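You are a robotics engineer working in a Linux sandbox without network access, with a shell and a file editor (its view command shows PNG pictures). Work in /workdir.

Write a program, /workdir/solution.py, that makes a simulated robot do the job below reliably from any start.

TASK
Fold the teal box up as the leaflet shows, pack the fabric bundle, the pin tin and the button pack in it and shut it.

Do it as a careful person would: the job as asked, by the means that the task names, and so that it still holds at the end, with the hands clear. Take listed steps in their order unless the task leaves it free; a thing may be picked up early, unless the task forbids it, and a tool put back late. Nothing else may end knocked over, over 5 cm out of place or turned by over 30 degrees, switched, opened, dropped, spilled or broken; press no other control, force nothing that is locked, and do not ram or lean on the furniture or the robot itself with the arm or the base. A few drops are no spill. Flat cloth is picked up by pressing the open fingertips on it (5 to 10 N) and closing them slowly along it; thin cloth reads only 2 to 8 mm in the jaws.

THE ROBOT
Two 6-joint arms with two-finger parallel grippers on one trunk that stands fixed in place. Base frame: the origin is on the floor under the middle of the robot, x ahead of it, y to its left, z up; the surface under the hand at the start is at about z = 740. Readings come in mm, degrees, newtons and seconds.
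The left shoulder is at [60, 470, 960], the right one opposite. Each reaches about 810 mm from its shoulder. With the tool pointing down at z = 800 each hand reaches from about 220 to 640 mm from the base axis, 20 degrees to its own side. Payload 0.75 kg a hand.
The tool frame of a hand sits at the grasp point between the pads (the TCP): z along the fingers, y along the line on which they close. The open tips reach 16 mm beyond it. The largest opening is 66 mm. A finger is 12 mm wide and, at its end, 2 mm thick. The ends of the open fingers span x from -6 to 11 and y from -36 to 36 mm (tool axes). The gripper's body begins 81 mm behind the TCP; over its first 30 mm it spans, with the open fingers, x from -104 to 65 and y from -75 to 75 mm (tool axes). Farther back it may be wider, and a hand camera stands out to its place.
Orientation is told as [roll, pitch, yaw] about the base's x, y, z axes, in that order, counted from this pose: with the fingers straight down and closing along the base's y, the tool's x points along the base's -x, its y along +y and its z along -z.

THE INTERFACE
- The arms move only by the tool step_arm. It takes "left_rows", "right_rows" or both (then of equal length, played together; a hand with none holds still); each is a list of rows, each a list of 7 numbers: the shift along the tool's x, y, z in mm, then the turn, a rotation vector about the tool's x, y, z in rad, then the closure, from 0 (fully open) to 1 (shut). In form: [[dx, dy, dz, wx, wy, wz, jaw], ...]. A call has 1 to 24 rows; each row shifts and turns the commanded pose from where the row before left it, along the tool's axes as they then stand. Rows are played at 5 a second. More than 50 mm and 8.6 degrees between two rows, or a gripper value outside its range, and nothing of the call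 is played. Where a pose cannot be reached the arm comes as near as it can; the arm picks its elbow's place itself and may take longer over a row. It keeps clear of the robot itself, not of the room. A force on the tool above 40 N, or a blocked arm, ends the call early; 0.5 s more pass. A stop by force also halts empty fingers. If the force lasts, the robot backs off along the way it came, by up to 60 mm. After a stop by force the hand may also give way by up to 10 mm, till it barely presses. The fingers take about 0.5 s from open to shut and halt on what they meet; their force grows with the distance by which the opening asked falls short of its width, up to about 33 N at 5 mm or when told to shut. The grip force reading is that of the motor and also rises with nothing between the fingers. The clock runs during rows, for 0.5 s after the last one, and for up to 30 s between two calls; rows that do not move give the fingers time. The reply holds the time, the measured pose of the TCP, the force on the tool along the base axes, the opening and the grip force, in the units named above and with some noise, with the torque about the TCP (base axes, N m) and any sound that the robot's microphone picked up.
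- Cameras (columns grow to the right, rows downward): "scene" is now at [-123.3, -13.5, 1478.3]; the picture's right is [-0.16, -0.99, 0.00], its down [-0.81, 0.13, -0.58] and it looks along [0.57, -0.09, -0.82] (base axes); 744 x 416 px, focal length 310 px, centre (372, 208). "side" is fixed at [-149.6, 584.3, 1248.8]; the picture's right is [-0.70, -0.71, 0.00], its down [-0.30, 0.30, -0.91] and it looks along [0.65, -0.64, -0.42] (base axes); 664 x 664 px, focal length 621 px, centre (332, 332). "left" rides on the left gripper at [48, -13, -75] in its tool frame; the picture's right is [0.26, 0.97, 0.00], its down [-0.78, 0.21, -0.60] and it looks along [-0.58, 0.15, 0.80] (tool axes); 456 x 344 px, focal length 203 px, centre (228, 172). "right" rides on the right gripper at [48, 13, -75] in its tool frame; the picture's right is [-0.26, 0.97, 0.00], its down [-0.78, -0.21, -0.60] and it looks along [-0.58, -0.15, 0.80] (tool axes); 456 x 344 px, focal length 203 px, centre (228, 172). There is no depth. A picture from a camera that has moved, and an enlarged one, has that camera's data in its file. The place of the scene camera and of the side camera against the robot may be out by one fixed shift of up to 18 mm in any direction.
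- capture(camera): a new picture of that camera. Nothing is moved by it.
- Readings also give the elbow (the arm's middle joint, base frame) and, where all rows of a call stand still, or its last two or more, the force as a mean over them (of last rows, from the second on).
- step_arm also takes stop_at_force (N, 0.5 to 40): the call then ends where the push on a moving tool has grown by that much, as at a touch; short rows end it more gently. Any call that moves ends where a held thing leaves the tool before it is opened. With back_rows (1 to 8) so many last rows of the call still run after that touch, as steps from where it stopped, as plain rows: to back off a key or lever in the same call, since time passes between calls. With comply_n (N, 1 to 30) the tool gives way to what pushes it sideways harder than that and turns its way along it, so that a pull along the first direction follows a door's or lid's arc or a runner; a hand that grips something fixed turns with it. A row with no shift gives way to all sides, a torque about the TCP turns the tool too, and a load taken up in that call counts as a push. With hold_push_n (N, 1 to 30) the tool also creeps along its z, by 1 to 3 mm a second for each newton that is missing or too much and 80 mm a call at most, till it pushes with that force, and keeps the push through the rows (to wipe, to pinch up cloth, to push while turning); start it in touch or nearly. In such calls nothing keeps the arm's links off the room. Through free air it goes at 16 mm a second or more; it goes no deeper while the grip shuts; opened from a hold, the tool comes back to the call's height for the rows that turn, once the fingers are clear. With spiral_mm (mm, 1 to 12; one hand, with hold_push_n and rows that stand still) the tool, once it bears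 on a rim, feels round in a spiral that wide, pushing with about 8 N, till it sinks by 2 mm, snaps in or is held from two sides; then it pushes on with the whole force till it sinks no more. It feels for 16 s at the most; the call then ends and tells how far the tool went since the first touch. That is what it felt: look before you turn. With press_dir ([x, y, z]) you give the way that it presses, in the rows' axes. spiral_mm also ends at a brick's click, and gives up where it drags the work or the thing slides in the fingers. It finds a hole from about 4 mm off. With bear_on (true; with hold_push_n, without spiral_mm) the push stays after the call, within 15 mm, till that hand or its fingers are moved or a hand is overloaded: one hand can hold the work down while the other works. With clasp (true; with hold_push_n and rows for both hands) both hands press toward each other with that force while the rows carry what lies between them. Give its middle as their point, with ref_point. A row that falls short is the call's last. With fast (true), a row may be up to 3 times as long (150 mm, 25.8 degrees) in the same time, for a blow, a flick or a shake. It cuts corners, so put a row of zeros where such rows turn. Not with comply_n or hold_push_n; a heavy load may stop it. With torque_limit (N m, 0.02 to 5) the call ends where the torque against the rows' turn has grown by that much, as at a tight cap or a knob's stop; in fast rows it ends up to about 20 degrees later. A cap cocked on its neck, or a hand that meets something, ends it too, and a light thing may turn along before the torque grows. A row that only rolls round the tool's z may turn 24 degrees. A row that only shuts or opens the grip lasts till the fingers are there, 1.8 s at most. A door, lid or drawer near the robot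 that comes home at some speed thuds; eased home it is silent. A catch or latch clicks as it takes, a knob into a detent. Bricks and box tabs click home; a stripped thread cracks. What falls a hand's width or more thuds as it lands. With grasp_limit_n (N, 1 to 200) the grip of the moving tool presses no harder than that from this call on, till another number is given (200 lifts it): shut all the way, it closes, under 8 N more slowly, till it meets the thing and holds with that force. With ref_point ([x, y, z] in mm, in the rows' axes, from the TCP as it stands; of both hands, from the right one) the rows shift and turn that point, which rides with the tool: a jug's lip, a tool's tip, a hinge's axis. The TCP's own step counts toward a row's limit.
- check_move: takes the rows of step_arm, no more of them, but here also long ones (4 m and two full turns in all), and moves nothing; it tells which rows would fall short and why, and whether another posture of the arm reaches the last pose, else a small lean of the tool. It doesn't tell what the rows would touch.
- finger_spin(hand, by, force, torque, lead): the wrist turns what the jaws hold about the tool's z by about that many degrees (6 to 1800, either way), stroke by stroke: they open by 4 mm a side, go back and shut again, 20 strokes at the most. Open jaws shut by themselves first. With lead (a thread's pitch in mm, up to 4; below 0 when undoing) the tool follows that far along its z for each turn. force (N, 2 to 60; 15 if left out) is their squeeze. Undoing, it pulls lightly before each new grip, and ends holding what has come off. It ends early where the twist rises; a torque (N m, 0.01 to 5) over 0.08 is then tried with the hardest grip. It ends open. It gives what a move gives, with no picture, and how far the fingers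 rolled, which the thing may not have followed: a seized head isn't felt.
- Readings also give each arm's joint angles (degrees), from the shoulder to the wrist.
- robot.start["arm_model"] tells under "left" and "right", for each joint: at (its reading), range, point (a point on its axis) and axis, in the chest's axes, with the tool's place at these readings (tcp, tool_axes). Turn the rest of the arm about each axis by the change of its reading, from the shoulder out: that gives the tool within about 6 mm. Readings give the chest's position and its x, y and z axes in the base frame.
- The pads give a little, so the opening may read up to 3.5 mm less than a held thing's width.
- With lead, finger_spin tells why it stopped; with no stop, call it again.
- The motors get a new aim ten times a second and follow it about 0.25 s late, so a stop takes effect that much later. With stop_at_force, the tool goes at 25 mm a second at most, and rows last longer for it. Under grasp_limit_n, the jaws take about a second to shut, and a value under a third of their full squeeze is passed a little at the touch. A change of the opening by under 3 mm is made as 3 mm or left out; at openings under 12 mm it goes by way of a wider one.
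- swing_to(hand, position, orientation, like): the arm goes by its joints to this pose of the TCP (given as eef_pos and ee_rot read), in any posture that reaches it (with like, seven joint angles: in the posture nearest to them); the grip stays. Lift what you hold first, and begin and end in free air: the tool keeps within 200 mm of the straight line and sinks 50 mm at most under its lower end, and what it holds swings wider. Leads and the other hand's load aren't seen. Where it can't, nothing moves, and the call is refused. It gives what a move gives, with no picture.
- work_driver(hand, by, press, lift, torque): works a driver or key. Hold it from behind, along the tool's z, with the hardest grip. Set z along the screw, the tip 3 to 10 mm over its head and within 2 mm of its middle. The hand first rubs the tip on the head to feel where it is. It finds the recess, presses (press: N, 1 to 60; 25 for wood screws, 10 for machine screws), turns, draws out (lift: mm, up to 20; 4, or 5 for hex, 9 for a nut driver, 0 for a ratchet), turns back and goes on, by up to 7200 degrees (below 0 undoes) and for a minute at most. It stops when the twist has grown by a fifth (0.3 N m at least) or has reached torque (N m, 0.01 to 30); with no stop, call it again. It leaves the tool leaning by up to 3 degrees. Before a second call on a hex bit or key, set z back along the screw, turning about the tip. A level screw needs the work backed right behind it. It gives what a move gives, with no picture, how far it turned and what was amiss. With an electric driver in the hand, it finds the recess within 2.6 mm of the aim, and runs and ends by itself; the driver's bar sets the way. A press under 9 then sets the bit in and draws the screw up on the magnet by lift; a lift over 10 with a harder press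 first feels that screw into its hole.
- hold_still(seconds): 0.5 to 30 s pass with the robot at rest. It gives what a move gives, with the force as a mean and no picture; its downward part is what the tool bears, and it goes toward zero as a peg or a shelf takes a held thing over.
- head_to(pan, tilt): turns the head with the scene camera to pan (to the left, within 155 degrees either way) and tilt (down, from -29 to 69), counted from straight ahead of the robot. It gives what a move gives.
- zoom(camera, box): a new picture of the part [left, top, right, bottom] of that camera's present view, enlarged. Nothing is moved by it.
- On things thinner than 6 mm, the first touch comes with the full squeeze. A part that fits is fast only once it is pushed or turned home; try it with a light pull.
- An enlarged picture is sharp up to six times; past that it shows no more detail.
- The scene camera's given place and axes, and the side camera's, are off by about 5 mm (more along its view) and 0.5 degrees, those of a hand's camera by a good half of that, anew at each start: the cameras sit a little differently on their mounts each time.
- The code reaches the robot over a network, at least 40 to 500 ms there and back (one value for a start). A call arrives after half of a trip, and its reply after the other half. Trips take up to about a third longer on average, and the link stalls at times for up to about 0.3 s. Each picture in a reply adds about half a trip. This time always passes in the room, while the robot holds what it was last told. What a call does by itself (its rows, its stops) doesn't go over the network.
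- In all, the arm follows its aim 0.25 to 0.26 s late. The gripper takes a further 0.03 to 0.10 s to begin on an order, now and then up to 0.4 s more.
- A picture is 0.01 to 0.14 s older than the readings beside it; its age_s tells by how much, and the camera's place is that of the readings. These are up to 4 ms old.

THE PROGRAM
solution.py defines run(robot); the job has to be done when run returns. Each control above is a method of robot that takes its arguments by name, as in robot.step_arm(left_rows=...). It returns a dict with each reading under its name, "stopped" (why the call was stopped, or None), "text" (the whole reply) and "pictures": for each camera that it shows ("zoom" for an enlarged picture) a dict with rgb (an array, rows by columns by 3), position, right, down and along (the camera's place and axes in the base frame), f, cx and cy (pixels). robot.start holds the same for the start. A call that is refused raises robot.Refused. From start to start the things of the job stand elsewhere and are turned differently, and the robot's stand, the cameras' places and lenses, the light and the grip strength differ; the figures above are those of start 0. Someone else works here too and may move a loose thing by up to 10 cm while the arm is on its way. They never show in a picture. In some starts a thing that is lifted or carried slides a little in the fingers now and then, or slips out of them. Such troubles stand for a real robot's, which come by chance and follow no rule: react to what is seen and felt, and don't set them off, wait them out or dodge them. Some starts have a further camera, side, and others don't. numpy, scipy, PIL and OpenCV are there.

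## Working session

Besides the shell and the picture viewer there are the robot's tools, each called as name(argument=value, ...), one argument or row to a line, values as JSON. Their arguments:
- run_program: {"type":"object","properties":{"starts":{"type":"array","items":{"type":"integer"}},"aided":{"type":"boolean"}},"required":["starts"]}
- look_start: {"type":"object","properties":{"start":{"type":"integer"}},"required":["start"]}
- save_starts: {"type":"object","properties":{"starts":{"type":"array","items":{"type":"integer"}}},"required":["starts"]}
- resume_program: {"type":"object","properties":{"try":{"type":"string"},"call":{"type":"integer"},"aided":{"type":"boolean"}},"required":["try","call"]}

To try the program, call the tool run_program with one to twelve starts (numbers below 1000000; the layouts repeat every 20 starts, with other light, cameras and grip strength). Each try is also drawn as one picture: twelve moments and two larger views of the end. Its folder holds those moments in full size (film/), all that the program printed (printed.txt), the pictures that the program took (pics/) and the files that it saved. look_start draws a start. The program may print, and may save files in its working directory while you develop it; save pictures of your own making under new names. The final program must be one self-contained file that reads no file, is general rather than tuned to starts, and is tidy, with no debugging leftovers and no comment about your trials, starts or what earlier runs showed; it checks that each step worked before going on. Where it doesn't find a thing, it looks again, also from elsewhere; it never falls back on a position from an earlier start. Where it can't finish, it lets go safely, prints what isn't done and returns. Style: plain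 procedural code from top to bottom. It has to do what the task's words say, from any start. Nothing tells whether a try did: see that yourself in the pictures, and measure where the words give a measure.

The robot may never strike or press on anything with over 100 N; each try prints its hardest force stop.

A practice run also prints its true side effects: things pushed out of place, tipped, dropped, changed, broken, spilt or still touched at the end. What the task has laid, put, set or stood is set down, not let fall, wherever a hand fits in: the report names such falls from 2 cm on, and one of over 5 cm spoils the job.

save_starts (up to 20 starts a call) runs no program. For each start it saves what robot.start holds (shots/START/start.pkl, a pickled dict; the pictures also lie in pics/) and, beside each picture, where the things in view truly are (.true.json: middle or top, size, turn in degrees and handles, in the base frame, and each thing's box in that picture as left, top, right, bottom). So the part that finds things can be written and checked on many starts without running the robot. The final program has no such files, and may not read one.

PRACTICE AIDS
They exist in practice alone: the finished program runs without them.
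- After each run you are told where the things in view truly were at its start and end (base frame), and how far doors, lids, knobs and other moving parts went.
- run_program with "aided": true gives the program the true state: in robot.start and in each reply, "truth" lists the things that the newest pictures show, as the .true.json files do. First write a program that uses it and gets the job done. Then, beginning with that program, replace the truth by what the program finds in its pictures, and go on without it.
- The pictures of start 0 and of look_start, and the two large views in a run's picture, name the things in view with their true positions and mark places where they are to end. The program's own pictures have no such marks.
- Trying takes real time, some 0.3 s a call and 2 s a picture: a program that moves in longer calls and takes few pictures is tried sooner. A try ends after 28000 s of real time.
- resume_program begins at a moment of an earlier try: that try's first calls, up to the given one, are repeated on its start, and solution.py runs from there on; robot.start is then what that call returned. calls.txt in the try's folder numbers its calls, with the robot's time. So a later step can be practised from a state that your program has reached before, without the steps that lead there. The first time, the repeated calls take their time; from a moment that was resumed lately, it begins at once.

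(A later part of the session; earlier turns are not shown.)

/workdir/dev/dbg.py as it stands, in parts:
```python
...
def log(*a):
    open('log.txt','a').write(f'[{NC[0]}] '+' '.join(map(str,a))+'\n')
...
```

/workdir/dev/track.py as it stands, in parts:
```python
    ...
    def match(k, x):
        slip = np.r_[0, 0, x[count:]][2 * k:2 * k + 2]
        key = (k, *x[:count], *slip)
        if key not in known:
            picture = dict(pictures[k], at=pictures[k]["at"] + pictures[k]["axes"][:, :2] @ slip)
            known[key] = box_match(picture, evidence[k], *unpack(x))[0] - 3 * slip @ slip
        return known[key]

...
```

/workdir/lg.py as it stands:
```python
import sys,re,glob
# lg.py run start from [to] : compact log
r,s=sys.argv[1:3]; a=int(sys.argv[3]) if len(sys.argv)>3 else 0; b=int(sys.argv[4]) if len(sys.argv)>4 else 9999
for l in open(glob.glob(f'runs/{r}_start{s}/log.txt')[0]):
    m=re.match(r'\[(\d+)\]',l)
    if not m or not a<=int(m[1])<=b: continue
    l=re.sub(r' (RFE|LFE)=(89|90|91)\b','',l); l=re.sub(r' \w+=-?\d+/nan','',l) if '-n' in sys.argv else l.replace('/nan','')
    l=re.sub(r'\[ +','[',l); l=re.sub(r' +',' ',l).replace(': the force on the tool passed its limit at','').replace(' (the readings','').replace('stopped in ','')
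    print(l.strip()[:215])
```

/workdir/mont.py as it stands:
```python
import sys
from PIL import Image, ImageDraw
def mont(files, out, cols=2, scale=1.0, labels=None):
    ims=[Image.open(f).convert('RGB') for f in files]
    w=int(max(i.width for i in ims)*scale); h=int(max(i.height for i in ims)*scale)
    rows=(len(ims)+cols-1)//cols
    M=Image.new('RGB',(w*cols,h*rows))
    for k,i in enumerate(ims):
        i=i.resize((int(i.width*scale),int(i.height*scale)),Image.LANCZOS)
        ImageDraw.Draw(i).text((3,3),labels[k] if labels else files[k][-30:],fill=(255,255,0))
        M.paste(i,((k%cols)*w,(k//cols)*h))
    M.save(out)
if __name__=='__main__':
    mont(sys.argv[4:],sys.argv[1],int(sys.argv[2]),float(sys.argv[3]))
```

```bash
cd /workdir && for d in runs/057_start* runs/059_start*; do echo $d; grep -h "swept:\|sweep_wing:\|roll_wing:" $d/log.txt | python3 -c "
import sys,re
for l in sys.stdin:
    n=re.match(r'\[(\d+)\] +(\w+)',l); w=' '.join(re.findall(r'\b(?:BW|L|RW|LW)=[-\d/na]+',l))
    if n[2]=='swept':
        print('  ',n[1],'swept',re.search(r'y-?\d+',l)[0],w,re.sub(r' +',' ',l[l.index('| r'):].strip()),end=' ')
    else: print('  =>' if n[2]=='sweep_wing' else '   roll',re.search(r'y-?\d+',l)[0],' '.join(re.findall(r'\b(?:RW|LW)=[-\d/na]+',l.split(';')[0])))
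"; done
```

```text
runs/057_start0
   317 swept y-177 BW=40 L=2 RW=155 | r p=[ 44 207 118] e=[ 0 1 -2] F=[ 0 1 -2] w=20.4    349 swept y-177 BW=39 L=2 LW=155 | r p=[-44 208 118] e=[ 0 0 -2] F=[ 3 -1 -6] w=20.6 runs/057_start1
   363 swept y-177 BW=39 L=-2 RW=156 | r p=[ 43 214 112] e=[-1 0 -1] F=[-4 -1 -3] w=20.3    389 swept y-180 BW=37 L=-2 LW=126 | r p=[-46 215 111] e=[-2 0 -1] F=[-10 -2 -5] w=36.5    406 swept y-180 BW=37 LW=154 | r p=[-43 215 110] e=[ 1 -1 -1] F=[-7 -4 -4] w=21.4 runs/057_start11
   365 swept y-177 BW=36 L=-2 RW=153 | r p=[ 45 220 105] e=[ 1 0 -2] F=[-5 -4 -8] w=21.6    399 swept y-177 BW=33 LW=154 | r p=[-43 222 101] e=[ 1 0 -2] F=[-1 -2 -8] w=21.2 runs/057_start18
   342 swept y-177 BW=38 L=14 RW=67 | r p=[ 45 189 135] e=[ 1 -1 1] F=[9 3 1] w=21.9    357 swept y-177 BW=39 L=14 RW=155 | r p=[ 44 190 133] e=[0 0 0] F=[ 5 2 -6] w=20.8    391 swept y-177 BW=38 L=12 LW=154 | r p=[-44 192 130] e=[ 0 1 -3] F=[-2 -1 -8] w=21.8 runs/057_start4
   374 swept y-176 BW=39 L=-2 RW=146 | r p=[ 44 214 114] e=[ 0 -1 2] F=[7 1 2] w=26.6    406 swept y178 BW=40 L=-4 LW=136 | r p=[-47 221 109] e=[-3 5 -1] F=[-16 -1 -8] w=20.5    420 swept y176 BW=38 L=-4 LW=147 | r p=[-44 216 108] e=[ 0 0 -2] F=[-12 -3 0] w=25.6 runs/057_start6
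   314 swept y-177 BW=37 L=14 RW=154 | r p=[ 43 192 132] e=[-1 -2 0] F=[-9 -4 -4] w=21.1    345 swept y-177 BW=37 L=12 LW=155 | r p=[-43 194 130] e=[ 1 0 -1] F=[ 3 0 -7] w=20.7 runs/059_start22
runs/059_start23
   334 swept y-177 BW=38 L=9 RW=154 | r p=[ 44 198 126] e=[ 0 -1 -1] F=[ 4 4 -5] w=20.9    368 swept y-177 BW=39 L=8 LW=154 | r p=[-44 198 127] e=[ 0 -1 -1] F=[ 1 -3 -8] w=21.5 runs/059_start25
   357 swept y-175 BW=34 RW=123 | r p=[ 46 215 113] e=[ 2 -1 2] F=[13 5 6] w=37.0    368 swept y-175 BW=37 L=-3 RW=152 | r p=[ 44 218 108] e=[ 0 -1 2] F=[8 2 3] w=22.4    398 swept y-178 BW=39 L=-4 LW=137 | r p=[-48 222 108] e=[-4 3 1] F=[1 2 5] w=21.3 runs/059_start30
   353 swept y-177 BW=41 RW=61 | r p=[ 45 208 118] e=[ 1 -2 1] F=[8 1 3] w=22.3    365 swept y-177 BW=42 L=-2 RW=152 | r p=[ 44 208 119] e=[ 0 -2 2] F=[8 1 2] w=22.6    390 swept y178 BW=41 L=-6 LW=132 | r p=[-48 222 109] e=[-4 4 1] F=[-14 -2 0] w=23.2    401 swept y176 BW=40 L=-4 LW=145 | r p=[-49 219 110] e=[-5 2 2] F=[-12 -2 -4] w=20.5 runs/059_start33
   338 swept y-176 BW=37 L=16 RW=153 | r p=[ 43 190 133] e=[-1 0 0] F=[-6 -2 -5] w=21.8    369 swept y-179 BW=36 L=13 LW=143 | r p=[-47 193 128] e=[-3 2 -4] F=[-16 -5 0] w=25.6 runs/059_start37
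   379 swept y-177 BW=38 L=-3 RW=155 | r p=[ 43 218 109] e=[-1 -1 3] F=[7 1 2] w=21.5    405 swept y177 BW=38 L=-2 LW=130 | r p=[-48 221 106] e=[-4 5 -4] F=[-15 0 0] w=23.0    423 swept y172 BW=40 L=-3 LW=133 | r p=[-45 219 109] e=[-1 3 -1] F=[-14 -2 -7] w=22.0    437 swept y170 BW=35 LW=133 | r p=[-40 216 110] e=[ 4 0 -1] F=[-7 -7 0] w=33.2 
```

```bash
cd /workdir && python3 lg.py 059 37 365 444 | cut -c1-200; python3 lg.py 059 25 340 405 | cut -c1-200; ls runs/059_start37/pics | sed -n '/png/p' | tail -32 | tr '\n' ' '
```

```text
[374] locate_lid: at [399 20] y183 err [-0.6 0.5 0.4] t0 ag 0.94 BW=37/37 L=-4/-3 LF=1 RBE=85/85 LBE=84/84 RW=67 ;
[379] swept: box [400, 21, 741] y-177 t0 RS=89 LS=89 RBE=85 LBE=85 FW=90 WT=82 IW=97 BW=38 L=-3 RW=155 | l p=[-1 36 8] e=[-4 -2 3] F=[-3 7 27] w=64.2 | r p=[43 218 109] e=[-1 -1 3] F=[7 1 2] w=21.5
[385] locate_lid: at [399 20] y183 err [-0.6 -0.5 0.4] t0 ag 0.94 BW=37/36 L=-5/-3 LF=0 RBE=85/85 LBE=85/84 RW=91 ;
[399] locate_lid: at [400 20] y183 err [-0.5 0.5 0.2] t0 ag 0.94 BW=37/38 L=-1/-3 LF=-3 RBE=85/85 LBE=85/85 LW=65 ;
[405] swept: box [401, 17, 741] y177 t0 RS=89 LS=89 RBE=85 LBE=85 FW=90 WT=82 IW=97 BW=38 L=-2 LW=130 | l p=[1 37 7] e=[-1 -1 3] F=[-1 5 28] w=64.8 | r p=[-48 221 106] e=[-4 5 -4] F=[-15 0 0] w=23.0
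[411] locate_lid: at [401 17] y178 err [0.1 0. 1. ] t0 ag 0.94 BW=39/39 L=-3/-1 LF=7 RBE=85/85 LBE=83/85 LW=75 ;
[421] stopped: row 18 (right hand): the held thing left the tool; the commanded pose is now th
[423] swept: box [402, 13, 741] y172 t0 RS=89 LS=89 RBE=85 LBE=85 FW=90 WT=82 IW=97 BW=40 L=-3 LW=133 | l p=[1 33 7] e=[1 -1 3] F=[-6 11 23] w=64.2 | r p=[-45 219 109] e=[-1 3 -1] F=[-14 -2 -7] w=22.0
[429] locate_lid: at [401 14] y172 err [-0.9 -0.5 1. ] t0 ag 0.94 BW=39/39 L=-3/-1 LF=5 RBE=85/85 LBE=84/85 LW=78 ;
[437] swept: box [402, 13, 741] y170 t0 RS=89 LS=89 RBE=85 LBE=84 FW=90 WT=82 IW=97 BW=35 LW=133 | l p=[-1 29 7] e=[1 -2 3] F=[-7 10 24] w=64.8 | r p=[-40 216 110] e=[4 0 -1] F=[-7 -7 0] w=33.2
[443] locate_lid: at [401 12] y170 err [-1.3 -1.5 0.2] t0 ag 0.94 BW=36/36 L=2/-0 LF=-5 RBE=87/85 LBE=86/84 LW=77 ;
[443] FAILED Trouble("the far wing doesn't stay folded")
[444] failed: box [402, 13, 741] y170 t0 RS=89 LS=89 RBE=85 LBE=84 FW=90 WT=82 IW=97 BW=36 | l p=[-2 27 7] e=[2 -2 2] F=[-6 8 26] w=64.5
[352] locate_lid: at [402 20] y183 err [1.6 0.5 0.2] t0 ag 0.93 BW=39/39 L=-3/-3 LF=3 RBE=85/86 LBE=84/85 RW=67 ;
[357] swept: box [401, 22, 741] y-175 t0 RS=89 LS=89 RBE=86 LBE=85 FW=90 WT=80 IW=99 BW=34 RW=123 | l p=[0 33 6] e=[-1 -4 2] F=[-1 1 28] w=64.0 | r p=[46 215 113] e=[2 -1 2] F=[13 5 6] w=37.0
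[363] locate_lid: at [403 22] y185 err [2.1 0. -0.2] t0 ag 0.93 BW=37/36 L=-3/-0 LF=5 RBE=86/86 LBE=85/85 RW=72 ;
[368] swept: box [401, 22, 741] y-175 t0 RS=89 LS=89 RBE=86 LBE=85 FW=90 WT=80 IW=99 BW=37 L=-3 RW=152 | l p=[2 35 7] e=[-1 -5 2] F=[-1 2 26] w=64.0 | r p=[44 218 108] e=[0 -1 2] F=[8 2 3] w=22.4
[374] locate_lid: at [403 21] y185 err [2.1 -1. -0.4] t0 ag 0.93 BW=37/35 L=-3/-2 LF=-2 RBE=87/86 LBE=86/85 RW=89 ;
[389] locate_lid: at [403 22] y185 err [1.9 0.5 0.2] t0 ag 0.94 BW=39/38 L=-5/-2 LF=7 RBE=85/86 LBE=84/85 LW=64 ;
[396] stopped: row 18 (right hand): the held thing left the tool; the commanded pose is now th
[398] swept: box [399, 20, 741] y-178 t0 RS=89 LS=89 RBE=86 LBE=85 FW=90 WT=80 IW=99 BW=39 L=-4 LW=137 | l p=[6 36 7] e=[3 -4 2] F=[-8 14 29] w=64.4 | r p=[-48 222 108] e=[-4 3 1] F=[1 2 5] w=21.3
[404] locate_lid: at [401 20] y182 err [2.4 0.5 1.2] t0 ag 0.94 BW=39/39 L=-5/-3 LF=8 RBE=85/86 LBE=83/85 LW=81 ;
328_zoom.png 332_zoom.png 335_zoom.png 341_zoom.png 342_zoom.png 343_zoom.png 365_zoom.png 369_zoom.png 372_zoom.png 377_zoom.png 378_zoom.png 379_zoom.png 397_zoom.png 404_zoom.png 405_zoom.png 420_zoom.png 421_zoom.png 426_zoom.png 431_zoom.png 432_zoom.png 446_zoom.png 447_zoom.png 453_zoom.png 459_zoom.png 460_zoom.png 472_zoom.png 477_zoom.png 478_zoom.png 487_zoom.png 492_zoom.png 493_zoom.png 494_zoom.png 
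```

```bash
cd /workdir && python3 mont.py /tmp/m.png 3 0.62 runs/059_start37/pics/{404,426,453,459,472,487}_zoom.png; sed -n '/^404 \|^405 \|^423 \|^437 /p' runs/059_start37/calls.txt; python3 -c "
from PIL import Image; print(Image.open('runs/059_start37/pics/426_zoom.png').size)"
```

```text
404 845.4 s step_arm
405 845.6 s zoom
423 882.1 s zoom
437 914.1 s zoom
(744, 416)
```

View /tmp/m.png

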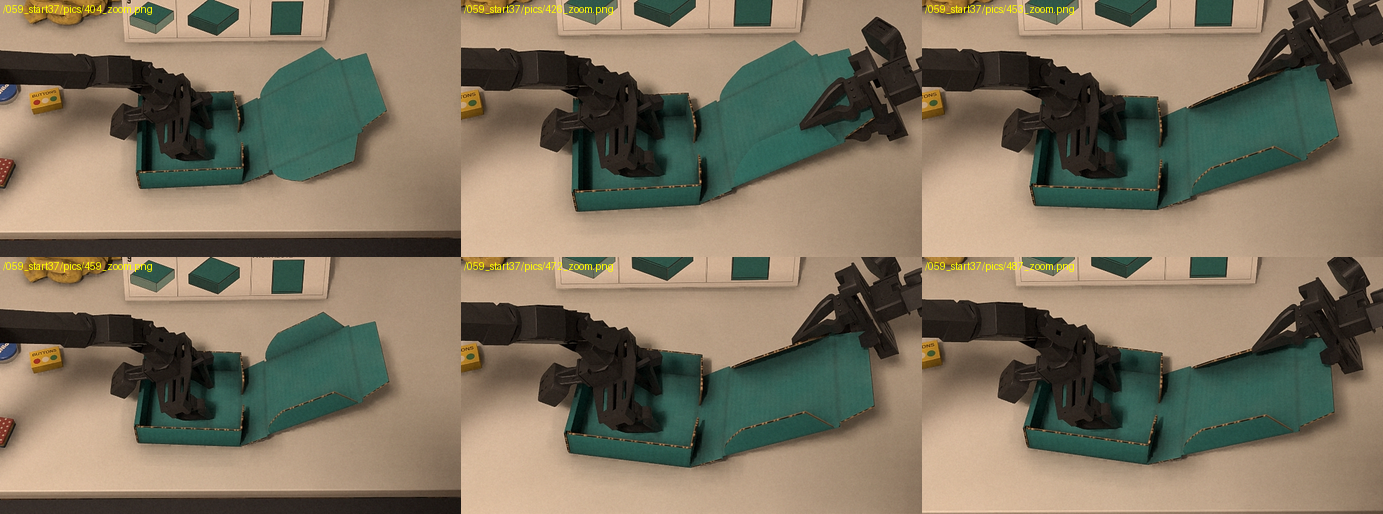

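```bash
cd /workdir && python3 lg.py 059 30 335 366 | cut -c1-230; python3 - <<'EOF'
import glob,re,os
def pics(run):
    # map call number -> picture file (zoom/capture calls only)
    calls=[l.split() for l in open(f'runs/{run}/calls.txt')]
    return calls
c=pics('059_start30'); print(c[:3]); 
import json
fs=sorted(glob.glob('runs/059_start30/pics/*.json'))
print(len(fs), open(fs[60]).read()[:400])
EOF
```

```text
[346] locate_lid: at [400 21] y182 err [1.5 -2. -1.4] t0 ag 0.93 BW=43/38 L=-5/-2 LF=-4 RBE=86/85 LBE=87/85 RW=59 ;
[353] swept: box [399, 23, 741] y-177 t0 RS=89 LS=89 RBE=85 LBE=85 FW=90 WT=81 IW=98 BW=41 RW=61 | l p=[-1 34 6] e=[0 -3 2] F=[-5 8 28] w=64.2 | r p=[45 208 118] e=[1 -2 1] F=[8 1 3] w=22.3
[359] locate_lid: at [401 22] y183 err [1.6 -1. -0.4] t0 ag 0.93 BW=42/39 L=-4/-0 LF=-1 RBE=87/85 LBE=87/85 RW=60 ;
[365] swept: box [399, 23, 741] y-177 t0 RS=89 LS=89 RBE=85 LBE=85 FW=90 WT=81 IW=98 BW=42 L=-2 RW=152 | l p=[-1 35 6] e=[-1 -3 2] F=[-6 8 28] w=64.2 | r p=[44 208 119] e=[0 -2 2] F=[8 1 2] w=22.6
[['1', '4.5', 's', 'step_arm'], ['2', '5.6', 's', 'head_to'], ['3', '5.7', 's', 'capture']]
166 {"position": [-121.5, -0.0, 1479.4], "right": [-0.0013, -1.0, 0.0001], "down": [-0.8097, 0.001, -0.5868], "along": [0.5868, -0.0008, -0.8097], "f": 1697.8, "cx": 451.1, "cy": 228.5, "age_s": 0.022}
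```

```bash
cd /workdir; python3 lg.py 059 22 60 390 | cut -c1-235
```

```text
[66] calibrate: at [405 -29] y197 err [0.7 0.7 -0.2] t0 ag 0.98 ;
[76] stopped: row 5 (left hand) 40 N
[77] MISHAP row 5 (left hand) 40 N (the r: box [405, -28, 742] y-163 t0 | l p=[-90 -2 6] e=[0 0 0] F=[9 -14 2] w=7.0 | r p=[106 4 5] e=[0 0 0] F=[3 3 0] w=49.3
[90] repeat_until: at [405 -28] y197 err [1.2 0.2 -0. ] t0 ag 0.98 FW=1/0 WT=1/-0 IW=-3/0 BW=0 L=-0/0 LF=1/0 RS=2 RFE=1 RBE=0/0 RW=2/0 LS=-1 LFE=2/0 LBE=1 LW=-1/0 ;
[102] tipped: box [415, -25, 784] y-162 t31 RS=46 LS=31 FW=4 BW=10 | l p=[-91 -2 5] e=[-1 -2 1] F=[-9 -1 19] w=7.0 | r p=[45 15 136] e=[-16 15 0] F=[16 7 -1] w=49.7
[110] tip_up: at [407 -28] y198 err [1.9 0.7 0.2] t0 ag 0.98 RS=22 LS=8 ;
[120] side: box [406, -29, 741] y-162 t0 RS=22 LS=135 LFE=-2 LBE=-2 | l p=[-40 -15 35] e=[-3 6 13] F=[-6 4 9] w=30.1 | r p=[49 -6 6] e=[-1 -1 2] F=[6 0 19] w=5.2
[127] fold_side: at [407 -28] y198 err [0.9 0.7 0.2] t0 ag 0.98 RS=24 LS=79 ;
[138] side: box [405, -28, 741] y-162 t0 RS=142 LS=80 RFE=-14 RBE=-14 | l p=[-35 -30 5] e=[0 0 1] F=[-5 4 16] w=6.6 | r p=[42 9 26] e=[5 -2 4] F=[20 9 15] w=31.1
[146] fold_side: at [407 -28] y198 err [1.9 1.2 0.2] t0 ag 0.96 RS=85 LS=79 ; RBE=-7
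[172] fold_ears: at [407 -26] y198 err [2.4 0.7 -0. ] t0 ag 0.96 RS=73 LS=71 RFE=-5 RBE=82/83 LFE=1/-1 LBE=81 ;
[198] fold_ears: at [408 -27] y198 err [1.8 0.7 -0.2] t0 ag 0.96 RS=77 LS=74 RFE=88 RBE=82/83 LFE=83/83 LBE=81 ;
[215] lifted: box [405, -27, 753] y-162 t5 RS=88 LS=73 RFE=87 LFE=83 RBE=83 LBE=81 BW=3 | l p=[26 -181 34] e=[1 0 0] F=[-5 7 -7] w=66.1 | r p=[83 30 43] e=[1 0 1] F=[1 0 3] w=2.1
[218] lowered: box [405, -28, 741] y-162 t0 RS=88 LS=73 RFE=87 LFE=83 RBE=83 LBE=81 FW=9 WT=4 IW=4 | l p=[25 -152 32] e=[0 3 3] F=[2 -7 4] w=66.1 | r p=[83 29 29] e=[2 -1 1] F=[-3 -8 26] w=2.4
[220] front up: box [405, -29, 741] y-162 t0 RS=89 LS=73 LFE=88 RBE=83 LBE=81 FW=84 WT=7 IW=6 | l p=[25 -63 113] e=[0 2 4] F=[5 -12 1] w=66.1 | r p=[83 30 29] e=[1 0 1] F=[-3 -7 25] w=2.1
[226] raise_front: at [408 -27] y198 err [1.8 1.7 -0.6] t0 ag 0.95 FW=47/46 WT=0/1 IW=1/1 RS=88/88 LS=74/73 ;
[233] wall up: box [405, -31, 741] y-160 t0 RS=89 LS=73 RBE=83 LBE=81 FW=90 WT=3 IW=3 | l p=[-78 -84 60] e=[0 3 2] F=[10 -15 2] w=66.1 | r p=[83 34 28] e=[1 4 0] F=[1 -1 15] w=2.1
[235] side in: box [405, -31, 741] y-160 t0 RS=89 LS=90 RBE=83 LBE=81 FW=90 WT=5 IW=4 | l p=[-54 -81 66] e=[5 5 6] F=[-8 5 -5] w=51.4 | r p=[83 34 28] e=[1 4 0] F=[0 0 17] w=2.1
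[237] top over: box [414, -41, 741] y-165 t0 RS=89 LS=91 RBE=83 LBE=81 FW=91 WT=24 IW=11 | l p=[-64 -53 65] e=[-6 3 17] F=[8 -26 18] w=50.8 | r p=[81 39 28] e=[-2 9 0] F=[-4 2 18] w=2.8
[238] roll_over: at [415 -41] y195 err [1.2 -0.3 -0.4] t0 ag 0.95 WT=30/25 IW=6/11 ;
[239] MISHAP the wall top doesn't fold: box [414, -41, 741] y-166 t0 RS=89 LS=91 RBE=83 LBE=81 FW=91 WT=25 IW=11 | l p=[-57 -72 65] e=[-6 2 17] F=[9 -26 18] w=50.8 | r p=[81 29 28] e=[-3 9 0] F=[-4 2 18] w=2.8
[250] repeat_until: at [437 -106] y191 err [2.3 0.2 -0.2] t0 ag 0.95 FW=47 WT=12 IW=8/2 BW=-2/-0 L=3/-0 LF=-2/0 RS=85/85 RFE=86 RBE=82/83 RW=2/0 LS=83 LFE=83 LBE=81/81 LW=-0/1 ;
[261] keep_at_spot: at [418 -38] y193 err [1.8 0.5 0. ] t0 ag 0.95 ; IW=1
[277] wall up: box [417, -39, 741] y-165 t0 RS=89 LS=79 LFE=92 RBE=83 LBE=81 FW=90 WT=12 IW=2 | l p=[-76 -81 61] e=[2 6 3] F=[16 -17 3] w=65.8 | r p=[80 36 25] e=[-1 6 -3] F=[1 -3 19] w=2.1
[279] side in: box [417, -39, 741] y-165 t0 RS=89 LS=92 RBE=83 LBE=81 FW=90 WT=15 IW=4 | l p=[-55 -79 67] e=[3 7 6] F=[-15 11 -2] w=51.8 | r p=[80 36 25] e=[-2 6 -3] F=[1 -3 20] w=2.1
[281] top over: box [425, -47, 741] y-170 t0 RS=89 LS=91 RBE=83 LBE=81 FW=91 WT=35 IW=11 | l p=[-63 -53 63] e=[-4 3 15] F=[12 -24 15] w=51.1 | r p=[77 40 24] e=[-5 10 -4] F=[0 1 19] w=2.8
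[282] roll_over: at [427 -48] y191 err [1.8 -0.5 0.6] t0 ag 0.96 WT=36/35 IW=11/11 ;
[283] MISHAP the left hand can't reach [483. 18. 783.]: box [425, -47, 741] y-170 t0 RS=89 LS=91 RBE=83 LBE=81 FW=90 WT=35 IW=11 | l p=[-53 -67 63] e=[-4 3 15] F=[13 -23 15] w=51.1 | r p=[82 32 24] e=[-5 9 -4] F=[0 
[294] repeat_until: at [440 -106] y187 err [1.4 2. 0.2] t0 ag 0.94 FW=59 WT=9 IW=-5/1 BW=-2/-0 L=2/0 LF=1/0 RS=86/85 RBE=79/83 RW=4/0 LS=81 LFE=85 LBE=79/81 LW=0/1 ;
[305] keep_at_spot: at [425 -38] y192 err [1.6 1.5 -0.4] t0 ag 0.95 ; RW=0 IW=1 WT=16 FW=50
[325] wall up: box [423, -42, 741] y-168 t0 RS=89 LS=79 LFE=88 RBE=83 LBE=81 FW=86 WT=17 | l p=[-75 -83 61] e=[2 4 3] F=[17 -19 3] w=65.5 | r p=[82 33 26] e=[1 3 -2] F=[4 0 21] w=2.1
[327] side in: box [423, -42, 742] y-168 t0 RS=90 LS=92 RBE=83 LBE=81 FW=88 WT=18 | l p=[-55 -80 67] e=[3 6 6] F=[-19 16 -4] w=52.1 | r p=[82 33 26] e=[1 3 -2] F=[4 1 22] w=2.1
[329] top over: box [427, -48, 741] y-170 t0 RS=89 LS=82 RFE=98 LFE=96 RBE=83 LBE=81 FW=91 WT=44 IW=10 | l p=[-58 -53 58] e=[0 2 11] F=[13 -23 12] w=51.8 | r p=[80 36 25] e=[-1 6 -3] F=[3 4 21] w=2.4
[330] roll_over: at [428 -48] y190 err [1.5 0. -0.2] t0 ag 0.94 WT=48/44 IW=6/10 ; LFE=96 LS=82 RFE=98 RW=0
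[331] MISHAP the left hand can't reach [486. 17. 783.]: box [427, -48, 741] y-170 t0 RS=89 LS=82 RFE=98 LFE=96 RBE=83 LBE=81 FW=91 WT=44 IW=10 | l p=[-54 -65 58] e=[0 2 11] F=[14 -23 12] w=51.8 | r p=[81 29 25] e=[-
[342] repeat_until: at [441 -99] y187 err [2. 1. -0.4] t0 ag 0.95 FW=54 WT=21 IW=-2/2 BW=-2/0 L=3/-0 LF=-3/0 RS=86/85 RFE=87 RBE=81/83 RW=1/0 LS=76 LFE=83 LBE=80/81 LW=-1/1 ;
[352] keep_at_spot: at [429 -40] y190 err [2.1 1. 0. ] t0 ag 0.95 ; FW=50
[373] wall up: box [428, -41, 741] y-169 t0 RS=90 LS=75 LFE=88 RBE=83 LBE=81 FW=86 WT=23 | l p=[-75 -82 60] e=[3 5 2] F=[18 -17 2] w=65.8 | r p=[81 31 27] e=[0 2 -1] F=[13 5 23] w=2.1
[375] side in: box [428, -41, 744] y-169 t2 RS=92 LS=92 RBE=83 LBE=81 FW=88 WT=24 | l p=[-55 -80 69] e=[3 7 8] F=[-7 1 -4] w=52.1 | r p=[81 31 27] e=[-1 2 -1] F=[12 5 23] w=2.1
[376] MISHAP the left hand can't reach [477. 25. 788.]: box [428, -41, 744] y-169 t2 RS=92 LS=92 RBE=83 LBE=81 FW=88 WT=24 | l p=[-55 -80 69] e=[3 7 8] F=[-7 1 -4] w=52.1 | r p=[81 31 27] e=[-1 2 -1] F=[12 5 23] w=2
[387] repeat_until: at [441 -73] y190 err [3.1 1. 0. ] t0 ag 0.95 FW=54 WT=15/22 IW=7/1 BW=-4/-0 L=5/0 LF=1/0 RS=85 RFE=88 RBE=81/83 RW=2/0 LS=82 LFE=84 LBE=79/81 LW=1/1 ;
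[387] FAILED Trouble("the front wall isn't latched")
[388] failed: box [438, -74, 742] y-170 t0 RBE=83 LBE=81 WT=22 |
```

```bash
cd /workdir && for d in runs/056_start* runs/057_start* runs/059_start*; do echo $d; grep -h "side in:\|top over:" $d/log.txt | sed -E 's/ (RBE|LBE)=[0-9]+//g; s/ (RFE|LFE)=(89|90|91)//g; s/box \[[^]]*\] //; s/ +/ /g; s/\[ /[/g; s/ F=\[[^]]*\] w=2\.[0-9]//; s/ t0//' | cut -c1-170; done
```

```text
runs/056_start11
[223] side in: y-164 t1 RS=90 LS=90 FW=90 WT=6 IW=3 | l p=[-56 -84 60] e=[2 2 -1] F=[-7 1 -4] w=52.2 | r p=[82 31 27] e=[-1 2 -1]
[225] top over: y-165 RS=90 LS=92 RFE=93 LFE=94 FW=91 WT=70 IW=8 | l p=[-58 -58 50] e=[0 -3 2] F=[9 -19 9] w=52.2 | r p=[81 32 27] e=[-2 3 -1]
runs/056_start2
[211] side in: y-161 t1 RS=90 LS=90 FW=90 WT=8 IW=5 | l p=[-59 -82 62] e=[0 5 2] F=[-15 9 -4] w=52.3 | r p=[81 32 27] e=[-2 2 -1]
[213] top over: y-163 RS=90 LS=92 RFE=94 LFE=94 FW=91 WT=67 IW=7 | l p=[-62 -60 49] e=[-4 -4 2] F=[7 -25 13] w=52.3 | r p=[79 34 27] e=[-3 3 -1]
runs/056_start4
[267] side in: y-160 t1 RS=90 LS=90 FW=90 WT=6 IW=4 | l p=[-58 -83 62] e=[0 3 2] F=[-13 8 -4] w=52.9 | r p=[81 33 27] e=[-2 2 -1]
[269] top over: y-161 RS=89 LS=92 RFE=94 LFE=94 FW=91 WT=63 IW=4 | l p=[-62 -62 48] e=[-4 -7 1] F=[5 -25 14] w=53.3 | r p=[80 36 26] e=[-3 5 -2]
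runs/056_start7
[237] side in: y-161 t2 RS=90 LS=88 FW=85 WT=4 IW=3 | l p=[-57 -81 60] e=[2 5 0] F=[-13 10 -5] w=52.0 | r p=[82 44 26] e=[-1 12 -2]
[239] top over: y-165 RS=90 LS=87 FW=90 WT=2 | l p=[-68 -64 47] e=[-9 -8 -1] F=[5 -23 10] w=52.5 | r p=[81 46 26] e=[-2 15 -2]
[282] side in: y-163 t1 RS=90 LS=90 FW=90 WT=4 IW=2 | l p=[-57 -81 61] e=[2 5 1] F=[-9 4 -4] w=52.0 | r p=[81 37 28] e=[0 7 0]
[284] top over: y-165 RS=90 LS=92 FW=91 WT=51 IW=10 | l p=[-62 -59 52] e=[-4 -4 4] F=[8 -20 9] w=52.0 | r p=[79 39 27] e=[-2 10 -1]
runs/056_start9
[229] side in: y-161 t2 RS=91 LS=90 FW=88 WT=4 IW=3 | l p=[-54 -83 63] e=[4 3 3] F=[-13 11 -5] w=52.5 | r p=[84 38 27] e=[0 7 -1]
[231] top over: y-165 RS=90 LS=90 RFE=109 LFE=109 FW=91 WT=9 IW=2 | l p=[-65 -66 46] e=[-6 -10 -1] F=[5 -27 13] w=53.1 | r p=[82 43 26] e=[-2 11 -2]
[272] side in: y-164 t2 RS=92 LS=90 FW=90 WT=4 IW=3 | l p=[-58 -83 65] e=[1 4 4] F=[-17 13 -3] w=52.5 | r p=[80 34 26] e=[-1 4 -2]
[274] top over: y-165 RS=90 LS=92 RFE=96 LFE=96 FW=91 WT=63 IW=5 | l p=[-62 -62 48] e=[-3 -7 1] F=[9 -26 13] w=52.8 | r p=[78 36 25] e=[-2 6 -3]
runs/057_start0
[219] side in: y-163 t2 RS=91 LS=90 FW=90 WT=5 IW=3 | l p=[-55 -83 63] e=[3 3 3] F=[-17 11 -4] w=52.3 | r p=[81 37 26] e=[0 5 -2]
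[221] top over: y-164 RS=89 LS=92 FW=91 WT=64 IW=8 | l p=[-59 -58 50] e=[-1 -2 2] F=[11 -21 9] w=52.5 | r p=[80 38 26] e=[-2 6 -2]
runs/057_start1
[222] side in: y-163 RS=89 LS=90 FW=90 WT=7 IW=4 | l p=[-57 -83 58] e=[1 3 -3] F=[-13 6 -6] w=52.2 | r p=[82 33 27] e=[-1 3 -1]
[224] top over: y-164 RS=89 LS=91 RFE=98 LFE=98 FW=91 WT=69 IW=6 | l p=[-61 -59 49] e=[-3 -4 2] F=[10 -22 11] w=52.4 | r p=[81 36 26] e=[-2 5 -2]
runs/057_start11
[223] side in: y-165 t1 RS=90 LS=90 FW=90 WT=6 IW=3 | l p=[-56 -84 61] e=[2 3 0] F=[-8 1 -4] w=52.2 | r p=[83 31 27] e=[0 2 -1]
[225] top over: y-166 RS=89 LS=92 RFE=93 LFE=93 FW=91 WT=66 IW=8 | l p=[-59 -60 50] e=[-1 -4 2] F=[11 -23 11] w=52.6 | r p=[82 33 27] e=[-1 4 -1]
runs/057_start18
[239] side in: y-162 t1 RS=90 LS=90 FW=90 WT=4 IW=3 | l p=[-54 -81 59] e=[4 5 -2] F=[-6 2 -4] w=52.0 | r p=[84 38 26] e=[1 7 -2]
[241] top over: y-165 RS=90 LS=90 RFE=97 LFE=97 FW=91 WT=53 IW=8 | l p=[-62 -61 49] e=[-4 -6 1] F=[7 -21 10] w=52.5 | r p=[82 41 26] e=[-1 10 -2]
runs/057_start4
[243] side in: y-161 RS=89 LS=92 FW=90 WT=7 IW=5 | l p=[-57 -82 64] e=[2 5 3] F=[-11 9 -4] w=52.9 | r p=[82 30 28] e=[-1 1 0]
[245] top over: y-162 RS=89 LS=92 RFE=97 LFE=97 FW=91 WT=64 IW=5 | l p=[-61 -62 48] e=[-3 -7 1] F=[7 -25 14] w=53.6 | r p=[80 32 27] e=[-2 3 -1]
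runs/057_start6
[212] side in: y-163 RS=89 LS=90 FW=90 WT=6 IW=3 | l p=[-54 -82 59] e=[4 4 -1] F=[-15 10 -5] w=51.5 | r p=[84 34 27] e=[1 4 -1]
[214] top over: y-165 RS=89 LS=91 RFE=94 LFE=94 FW=91 WT=62 IW=6 | l p=[-59 -59 49] e=[-1 -4 1] F=[12 -24 11] w=51.9 | r p=[82 36 27] e=[0 6 -1]
runs/059_start22
[235] side in: y-160 RS=89 LS=90 FW=90 WT=5 IW=4 | l p=[-54 -81 66] e=[5 5 6] F=[-8 5 -5] w=51.4 | r p=[83 34 28] e=[1 4 0]
[237] top over: y-165 RS=89 LS=91 FW=91 WT=24 IW=11 | l p=[-64 -53 65] e=[-6 3 17] F=[8 -26 18] w=50.8 | r p=[81 39 28] e=[-2 9 0]
[279] side in: y-165 RS=89 LS=92 FW=90 WT=15 IW=4 | l p=[-55 -79 67] e=[3 7 6] F=[-15 11 -2] w=51.8 | r p=[80 36 25] e=[-2 6 -3]
[281] top over: y-170 RS=89 LS=91 FW=91 WT=35 IW=11 | l p=[-63 -53 63] e=[-4 3 15] F=[12 -24 15] w=51.1 | r p=[77 40 24] e=[-5 10 -4]
[327] side in: y-168 RS=90 LS=92 FW=88 WT=18 | l p=[-55 -80 67] e=[3 6 6] F=[-19 16 -4] w=52.1 | r p=[82 33 26] e=[1 3 -2]
[329] top over: y-170 RS=89 LS=82 RFE=98 LFE=96 FW=91 WT=44 IW=10 | l p=[-58 -53 58] e=[0 2 11] F=[13 -23 12] w=51.8 | r p=[80 36 25] e=[-1 6 -3]
[375] side in: y-169 t2 RS=92 LS=92 FW=88 WT=24 | l p=[-55 -80 69] e=[3 7 8] F=[-7 1 -4] w=52.1 | r p=[81 31 27] e=[-1 2 -1]
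runs/059_start23
[225] side in: y-161 t1 RS=89 LS=92 FW=90 WT=6 IW=3 | l p=[-52 -81 60] e=[6 5 0] F=[-14 11 -4] w=51.6 | r p=[84 39 28] e=[1 8 0]
[227] top over: y-165 RS=89 LS=92 RFE=94 LFE=93 FW=91 WT=58 IW=6 | l p=[-61 -60 50] e=[-2 -5 2] F=[9 -24 10] w=52.2 | r p=[82 42 28] e=[0 11 0]
runs/059_start25
[226] side in: y-164 t1 RS=89 LS=90 FW=90 WT=6 IW=4 | l p=[-56 -82 63] e=[2 4 3] F=[-14 11 -4] w=52.2 | r p=[83 34 28] e=[1 4 0]
[228] top over: y-165 RS=89 LS=92 RFE=92 LFE=92 FW=91 WT=65 IW=7 | l p=[-59 -59 50] e=[0 -3 2] F=[10 -22 10] w=52.6 | r p=[82 35 28] e=[0 6 0]
runs/059_start30
[216] side in: y-163 RS=89 LS=90 FW=90 WT=4 IW=3 | l p=[-51 -81 58] e=[7 5 -3] F=[-15 12 -4] w=52.1 | r p=[87 39 27] e=[3 8 -1] F=[-2 -4 13] w=1.9
[218] top over: y-166 RS=89 LS=91 FW=91 WT=54 IW=10 | l p=[-58 -57 50] e=[0 -1 3] F=[7 -16 8] w=52.4 | r p=[84 42 27] e=[1 11 -1]
runs/059_start33
[228] side in: y-163 RS=90 LS=90 FW=90 WT=4 IW=3 | l p=[-52 -81 62] e=[6 6 1] F=[-5 3 -5] w=51.7 | r p=[86 37 28] e=[3 8 0]
[230] top over: y-166 RS=90 LS=90 RFE=94 LFE=94 FW=91 WT=56 IW=7 | l p=[-60 -60 47] e=[-2 -4 -1] F=[10 -22 10] w=52.2 | r p=[84 40 27] e=[1 11 -1]
runs/059_start37
[236] side in: y-162 RS=89 LS=92 FW=90 WT=7 IW=4 | l p=[-55 -82 64] e=[4 5 3] F=[-14 12 -4] w=52.8 | r p=[84 34 27] e=[0 3 -1]
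[238] top over: y-164 RS=89 LS=92 RFE=97 LFE=96 FW=91 WT=65 IW=6 | l p=[-58 -60 50] e=[0 -5 2] F=[9 -25 13] w=53.8 | r p=[83 36 27] e=[-1 5 -1]
```

```bash
cd /workdir && cat > pic.py <<'EOF'
#!/usr/bin/env python3
"""pic.py RUN START cols scale call... : montage (/tmp/m.png) of the zoom/capture pictures taken at these calls"""
import sys,glob
from mont import mont
d=f'runs/{sys.argv[1]}_start{sys.argv[2]}'
calls=[int(l.split()[0]) for l in open(d+'/calls.txt') if l.split()[-1] in('zoom','capture')]
files=sorted((f for f in glob.glob(d+'/pics/*.png') if int(f.split('/')[-1].split('_')[0])>0),key=lambda f:int(f.split('/')[-1].split('_')[0]))
m=dict(zip(calls[-len(files):],files[-len(calls):]))
want=[int(x) for x in sys.argv[5:]]
mont([m[c] for c in want],'/tmp/m.png',int(sys.argv[3]),float(sys.argv[4]),[str(c) for c in want]); print(len(calls),len(files))
EOF
python3 pic.py 059 22 2 0.9 235 237 281 329
```

```text
98 98
```

View /tmp/m.png

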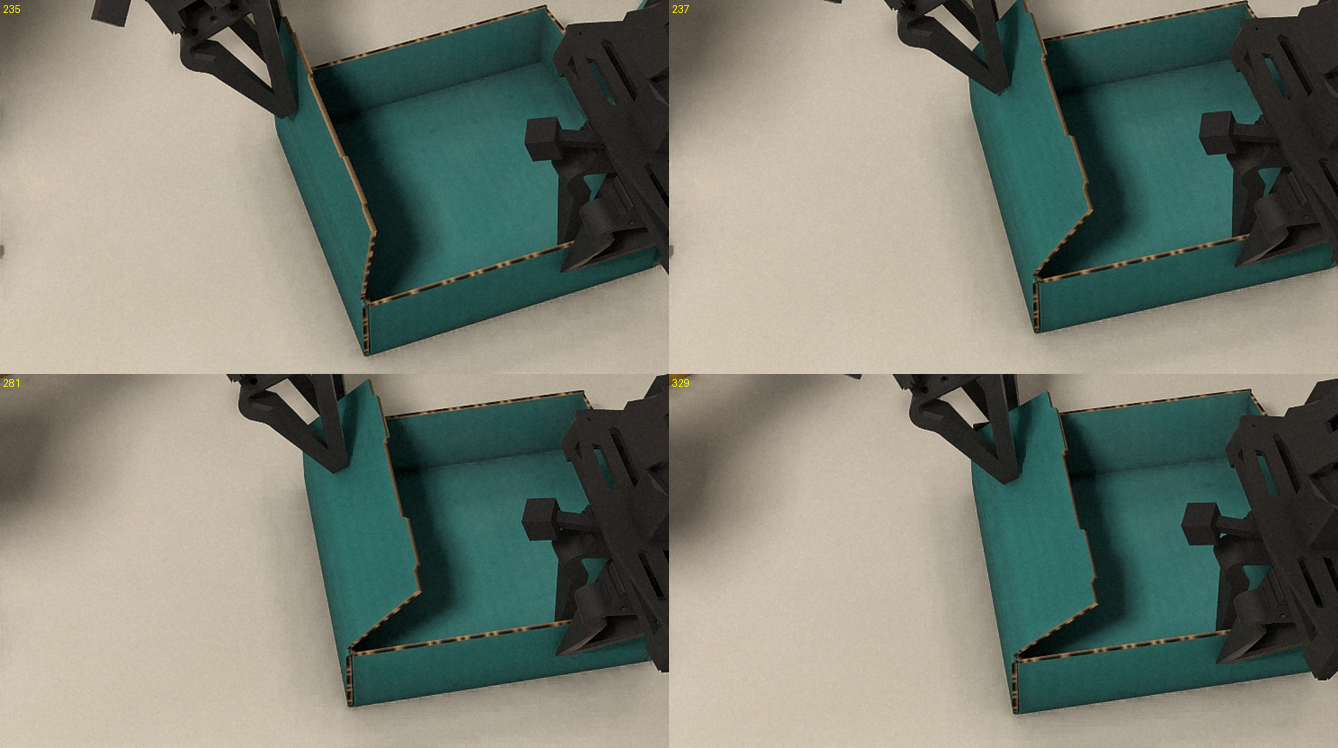

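```bash
cd /workdir && python3 - <<'EOF'
import glob,re,numpy as np
for d in sorted(glob.glob('runs/05[679]_start*')):
    out=[];ref=None
    for l in open(d+'/log.txt'):
        m=re.match(r'\[(\d+)\] +(front up|wall up|side in|top over|rolled|floor): box \[(.*?)\] y(\S+) t(\d+)',l)
        if not m: continue
        c=np.array(eval(m[3]),float); y=float(m[4])
        es=[np.array(x.split(),int) for x in re.findall(r'e=\[(.*?)\]',l)]
        if m[2]=='front up': ref=(c,y); out.append(f'r{es[1]}'); continue
        if ref is None: continue
        a=np.radians(ref[1]); v=c-ref[0]
        out.append(f"{m[2][:4]} b({v[0]*np.cos(a)+v[1]*np.sin(a):.0f},{-v[0]*np.sin(a)+v[1]*np.cos(a):.0f},{y-ref[1]:.0f}) l{es[0]} r{es[1][:2]}")
        if m[2]=='top over' : ref=None
    print(d[5:],re.sub(r' +',' ',' | '.join(out)).replace('[ ','['))
EOF
```

```text
056_start11 r[-2 1 0] | wall b(0,1,1) l[2 2 0] r[-1 2] | side b(-0,0,1) l[2 2 -1] r[-1 2] | top b(-1,2,0) l[0 -3 2] r[-2 3]
056_start2 r[-1 1 0] | wall b(-1,1,1) l[3 4 0] r[-2 1] | side b(-0,2,1) l[0 5 2] r[-2 2] | top b(-3,5,-1) l[-4 -4 2] r[-3 3]
056_start4 r[-1 1 -1] | wall b(-1,1,1) l[5 3 -4] r[-1 1] | side b(-1,1,1) l[0 3 2] r[-2 2] | top b(-3,6,0) l[-4 -7 1] r[-3 5]
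056_start7 r[2 2 -2] | wall b(-1,12,0) l[3 1 0] r[-1 12] | side b(-0,12,0) l[2 5 0] r[-1 12] | top b(-3,22,-4) l[-9 -8 -1] r[-2 15]
056_start9 r[1 1 0] | wall b(-0,6,1) l[4 -1 -4] r[0 7] | side b(1,6,1) l[4 3 3] r[0 7] | top b(-3,17,-3) l[-6 -10 -1] r[-2 11]
057_start0 r[-1 3 -1] | wall b(-0,3,1) l[3 3 0] r[0 5] | side b(-0,3,2) l[3 3 3] r[0 5] | top b(-2,6,1) l[-1 -2 2] r[-2 6]
057_start1 r[-1 2 -1] | wall b(1,2,1) l[1 3 0] r[0 3] | side b(-0,2,1) l[1 3 -3] r[-1 3] | top b(-2,7,0) l[-3 -4 2] r[-2 5]
057_start11 r[1 1 0] | wall b(1,1,1) l[2 2 1] r[0 2] | side b(1,1,1) l[2 3 0] r[0 2] | top b(-0,4,0) l[-1 -4 2] r[-1 4]
057_start18 r[1 2 -1] | wall b(1,6,1) l[7 3 -1] r[1 7] | side b(1,6,1) l[4 5 -2] r[1 7] | top b(-2,14,-2) l[-4 -6 1] r[-1 10]
057_start4 r[0 0 0] | wall b(-1,0,0) l[3 1 -3] r[-1 1] | side b(-1,0,0) l[2 5 3] r[-1 1] | top b(-2,4,-1) l[-3 -7 1] r[-2 3]
057_start6 r[1 1 0] | wall b(2,4,1) l[3 3 -1] r[1 4] | side b(2,4,1) l[4 4 -1] r[1 4] | top b(0,8,-1) l[-1 -4 1] r[0 6]
059_start22 r[1 0 1] | wall b(1,2,2) l[0 3 2] r[1 4] | side b(1,2,2) l[5 5 6] r[1 4] | top b(-5,14,-3) l[-6 3 17] r[-2 9]
059_start23 r[1 2 1] | wall b(2,5,3) l[4 3 -1] r[1 8] | side b(3,4,3) l[6 5 0] r[1 8] | top b(-1,13,-1) l[-2 -5 2] r[0 11]
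059_start25 r[1 1 0] | wall b(2,3,2) l[2 3 0] r[1 4] | side b(2,4,2) l[2 4 3] r[1 4] | top b(-0,6,1) l[0 -3 2] r[0 6]
059_start30 r[1 3 0] | wall b(4,5,2) l[3 3 0] r[3 8] | side b(4,5,2) l[7 5 -3] r[3 8] | top b(1,12,-1) l[0 -1 3] r[1 11]
059_start33 r[2 2 0] | wall b(4,6,2) l[3 1 -2] r[3 8] | side b(4,6,2) l[6 6 1] r[3 8] | top b(1,14,-1) l[-2 -4 -1] r[1 11]
059_start37 r[0 1 -1] | wall b(1,2,1) l[3 2 -2] r[0 3] | side b(1,2,1) l[4 5 3] r[0 3] | top b(-1,7,-1) l[0 -5 2] r[-1 5]
```

```bash
cd /workdir
python3 - <<'EOF'
import re
for s in (28,36,34):
    L=[l.split() for l in open(f'/workdir/runs/058_start{s}/calls.txt')]
    i=[k for k,l in enumerate(L) if l[3]=='capture' and k>200][0]
    print(s,' '.join(f"{l[0]}{'' if l[3]=='step_arm' else l[3][0]}" +(f"@{float(l[1]):.0f}" if l[3]=='capture' else '') for l in L[i:i+125]))
EOF
```

```text
28 382c@920 383z 384z 385c@923 386z 387c@924 388z 389 390c@926 391z 392z 393 394z 395z 396c@936 397 398 399 400 401 402 403 404 405 406 407 408 409 410z 411z 412z 413 414c@974 415z 416z 417 418 419 420 421z 422z 423c@990 424 425 426 427 428 429 430 431 432 433 434 435 436 437 438 439 440 441 442 443 444 445 446c@1035 447z 448z 449 450c@1038 451z 452 453z 454z 455c@1046 456 457 458 459 460 461 462 463 464 465 466 467 468 469 470 471 472 473 474 475 476 477 478 479c@1088 480z 481 482c@1090 483z 484 485z 486z 487c@1097 488 489 490 491 492 493 494 495 496 497 498 499 500 501 502 503 504 505 506
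36 374c@835 375z 376z 377c@836 378z 379c@837 380z 381 382c@838 383z 384z 385 386 387 388z 389z 390c@847 391 392 393 394 395 396 397 398 399 400 401 402 403 404 405 406 407 408 409 410 411 412 413 414 415 416 417 418 419 420 421c@891 422z 423z 424 425c@893 426z 427 428 429 430z 431z 432c@902 433 434 435 436 437 438 439 440 441 442 443 444 445 446 447z 448z 449z 450 451c@933 452z 453 454 455 456 457z 458z 459c@942 460 461 462 463 464 465 466 467 468 469 470 471 472 473 474 475 476 477 478 479 480 481 482 483 484 485 486c@982 487z 488 489c@983 490z 491 492z 493z 494c@990 495 496 497 498
34 417c@895 418z 419c@895 420z 421c@896 422z 423 424c@897 425z 426 427 428z 429z 430c@907 431 432 433 434 435 436 437 438 439 440 441 442 443 444 445 446 447 448 449 450 451 452 453 454 455 456c@946 457z 458 459c@947 460z 461 462z 463z 464c@954 465 466 467 468 469 470 471 472 473 474 475 476 477 478 479 480 481 482 483 484 485 486 487 488 489c@989 490z 491 492c@990 493z 494 495 496 497z 498z 499c@998 500 501 502 503 504 505 506 507 508 509 510 511 512 513z 514z 515z 516 517c@1027 518z 519 520z 521z 522c@1032 523 524 525 526 527 528 529 530 531 532 533 534 535 536 537 538 539 540 541
```

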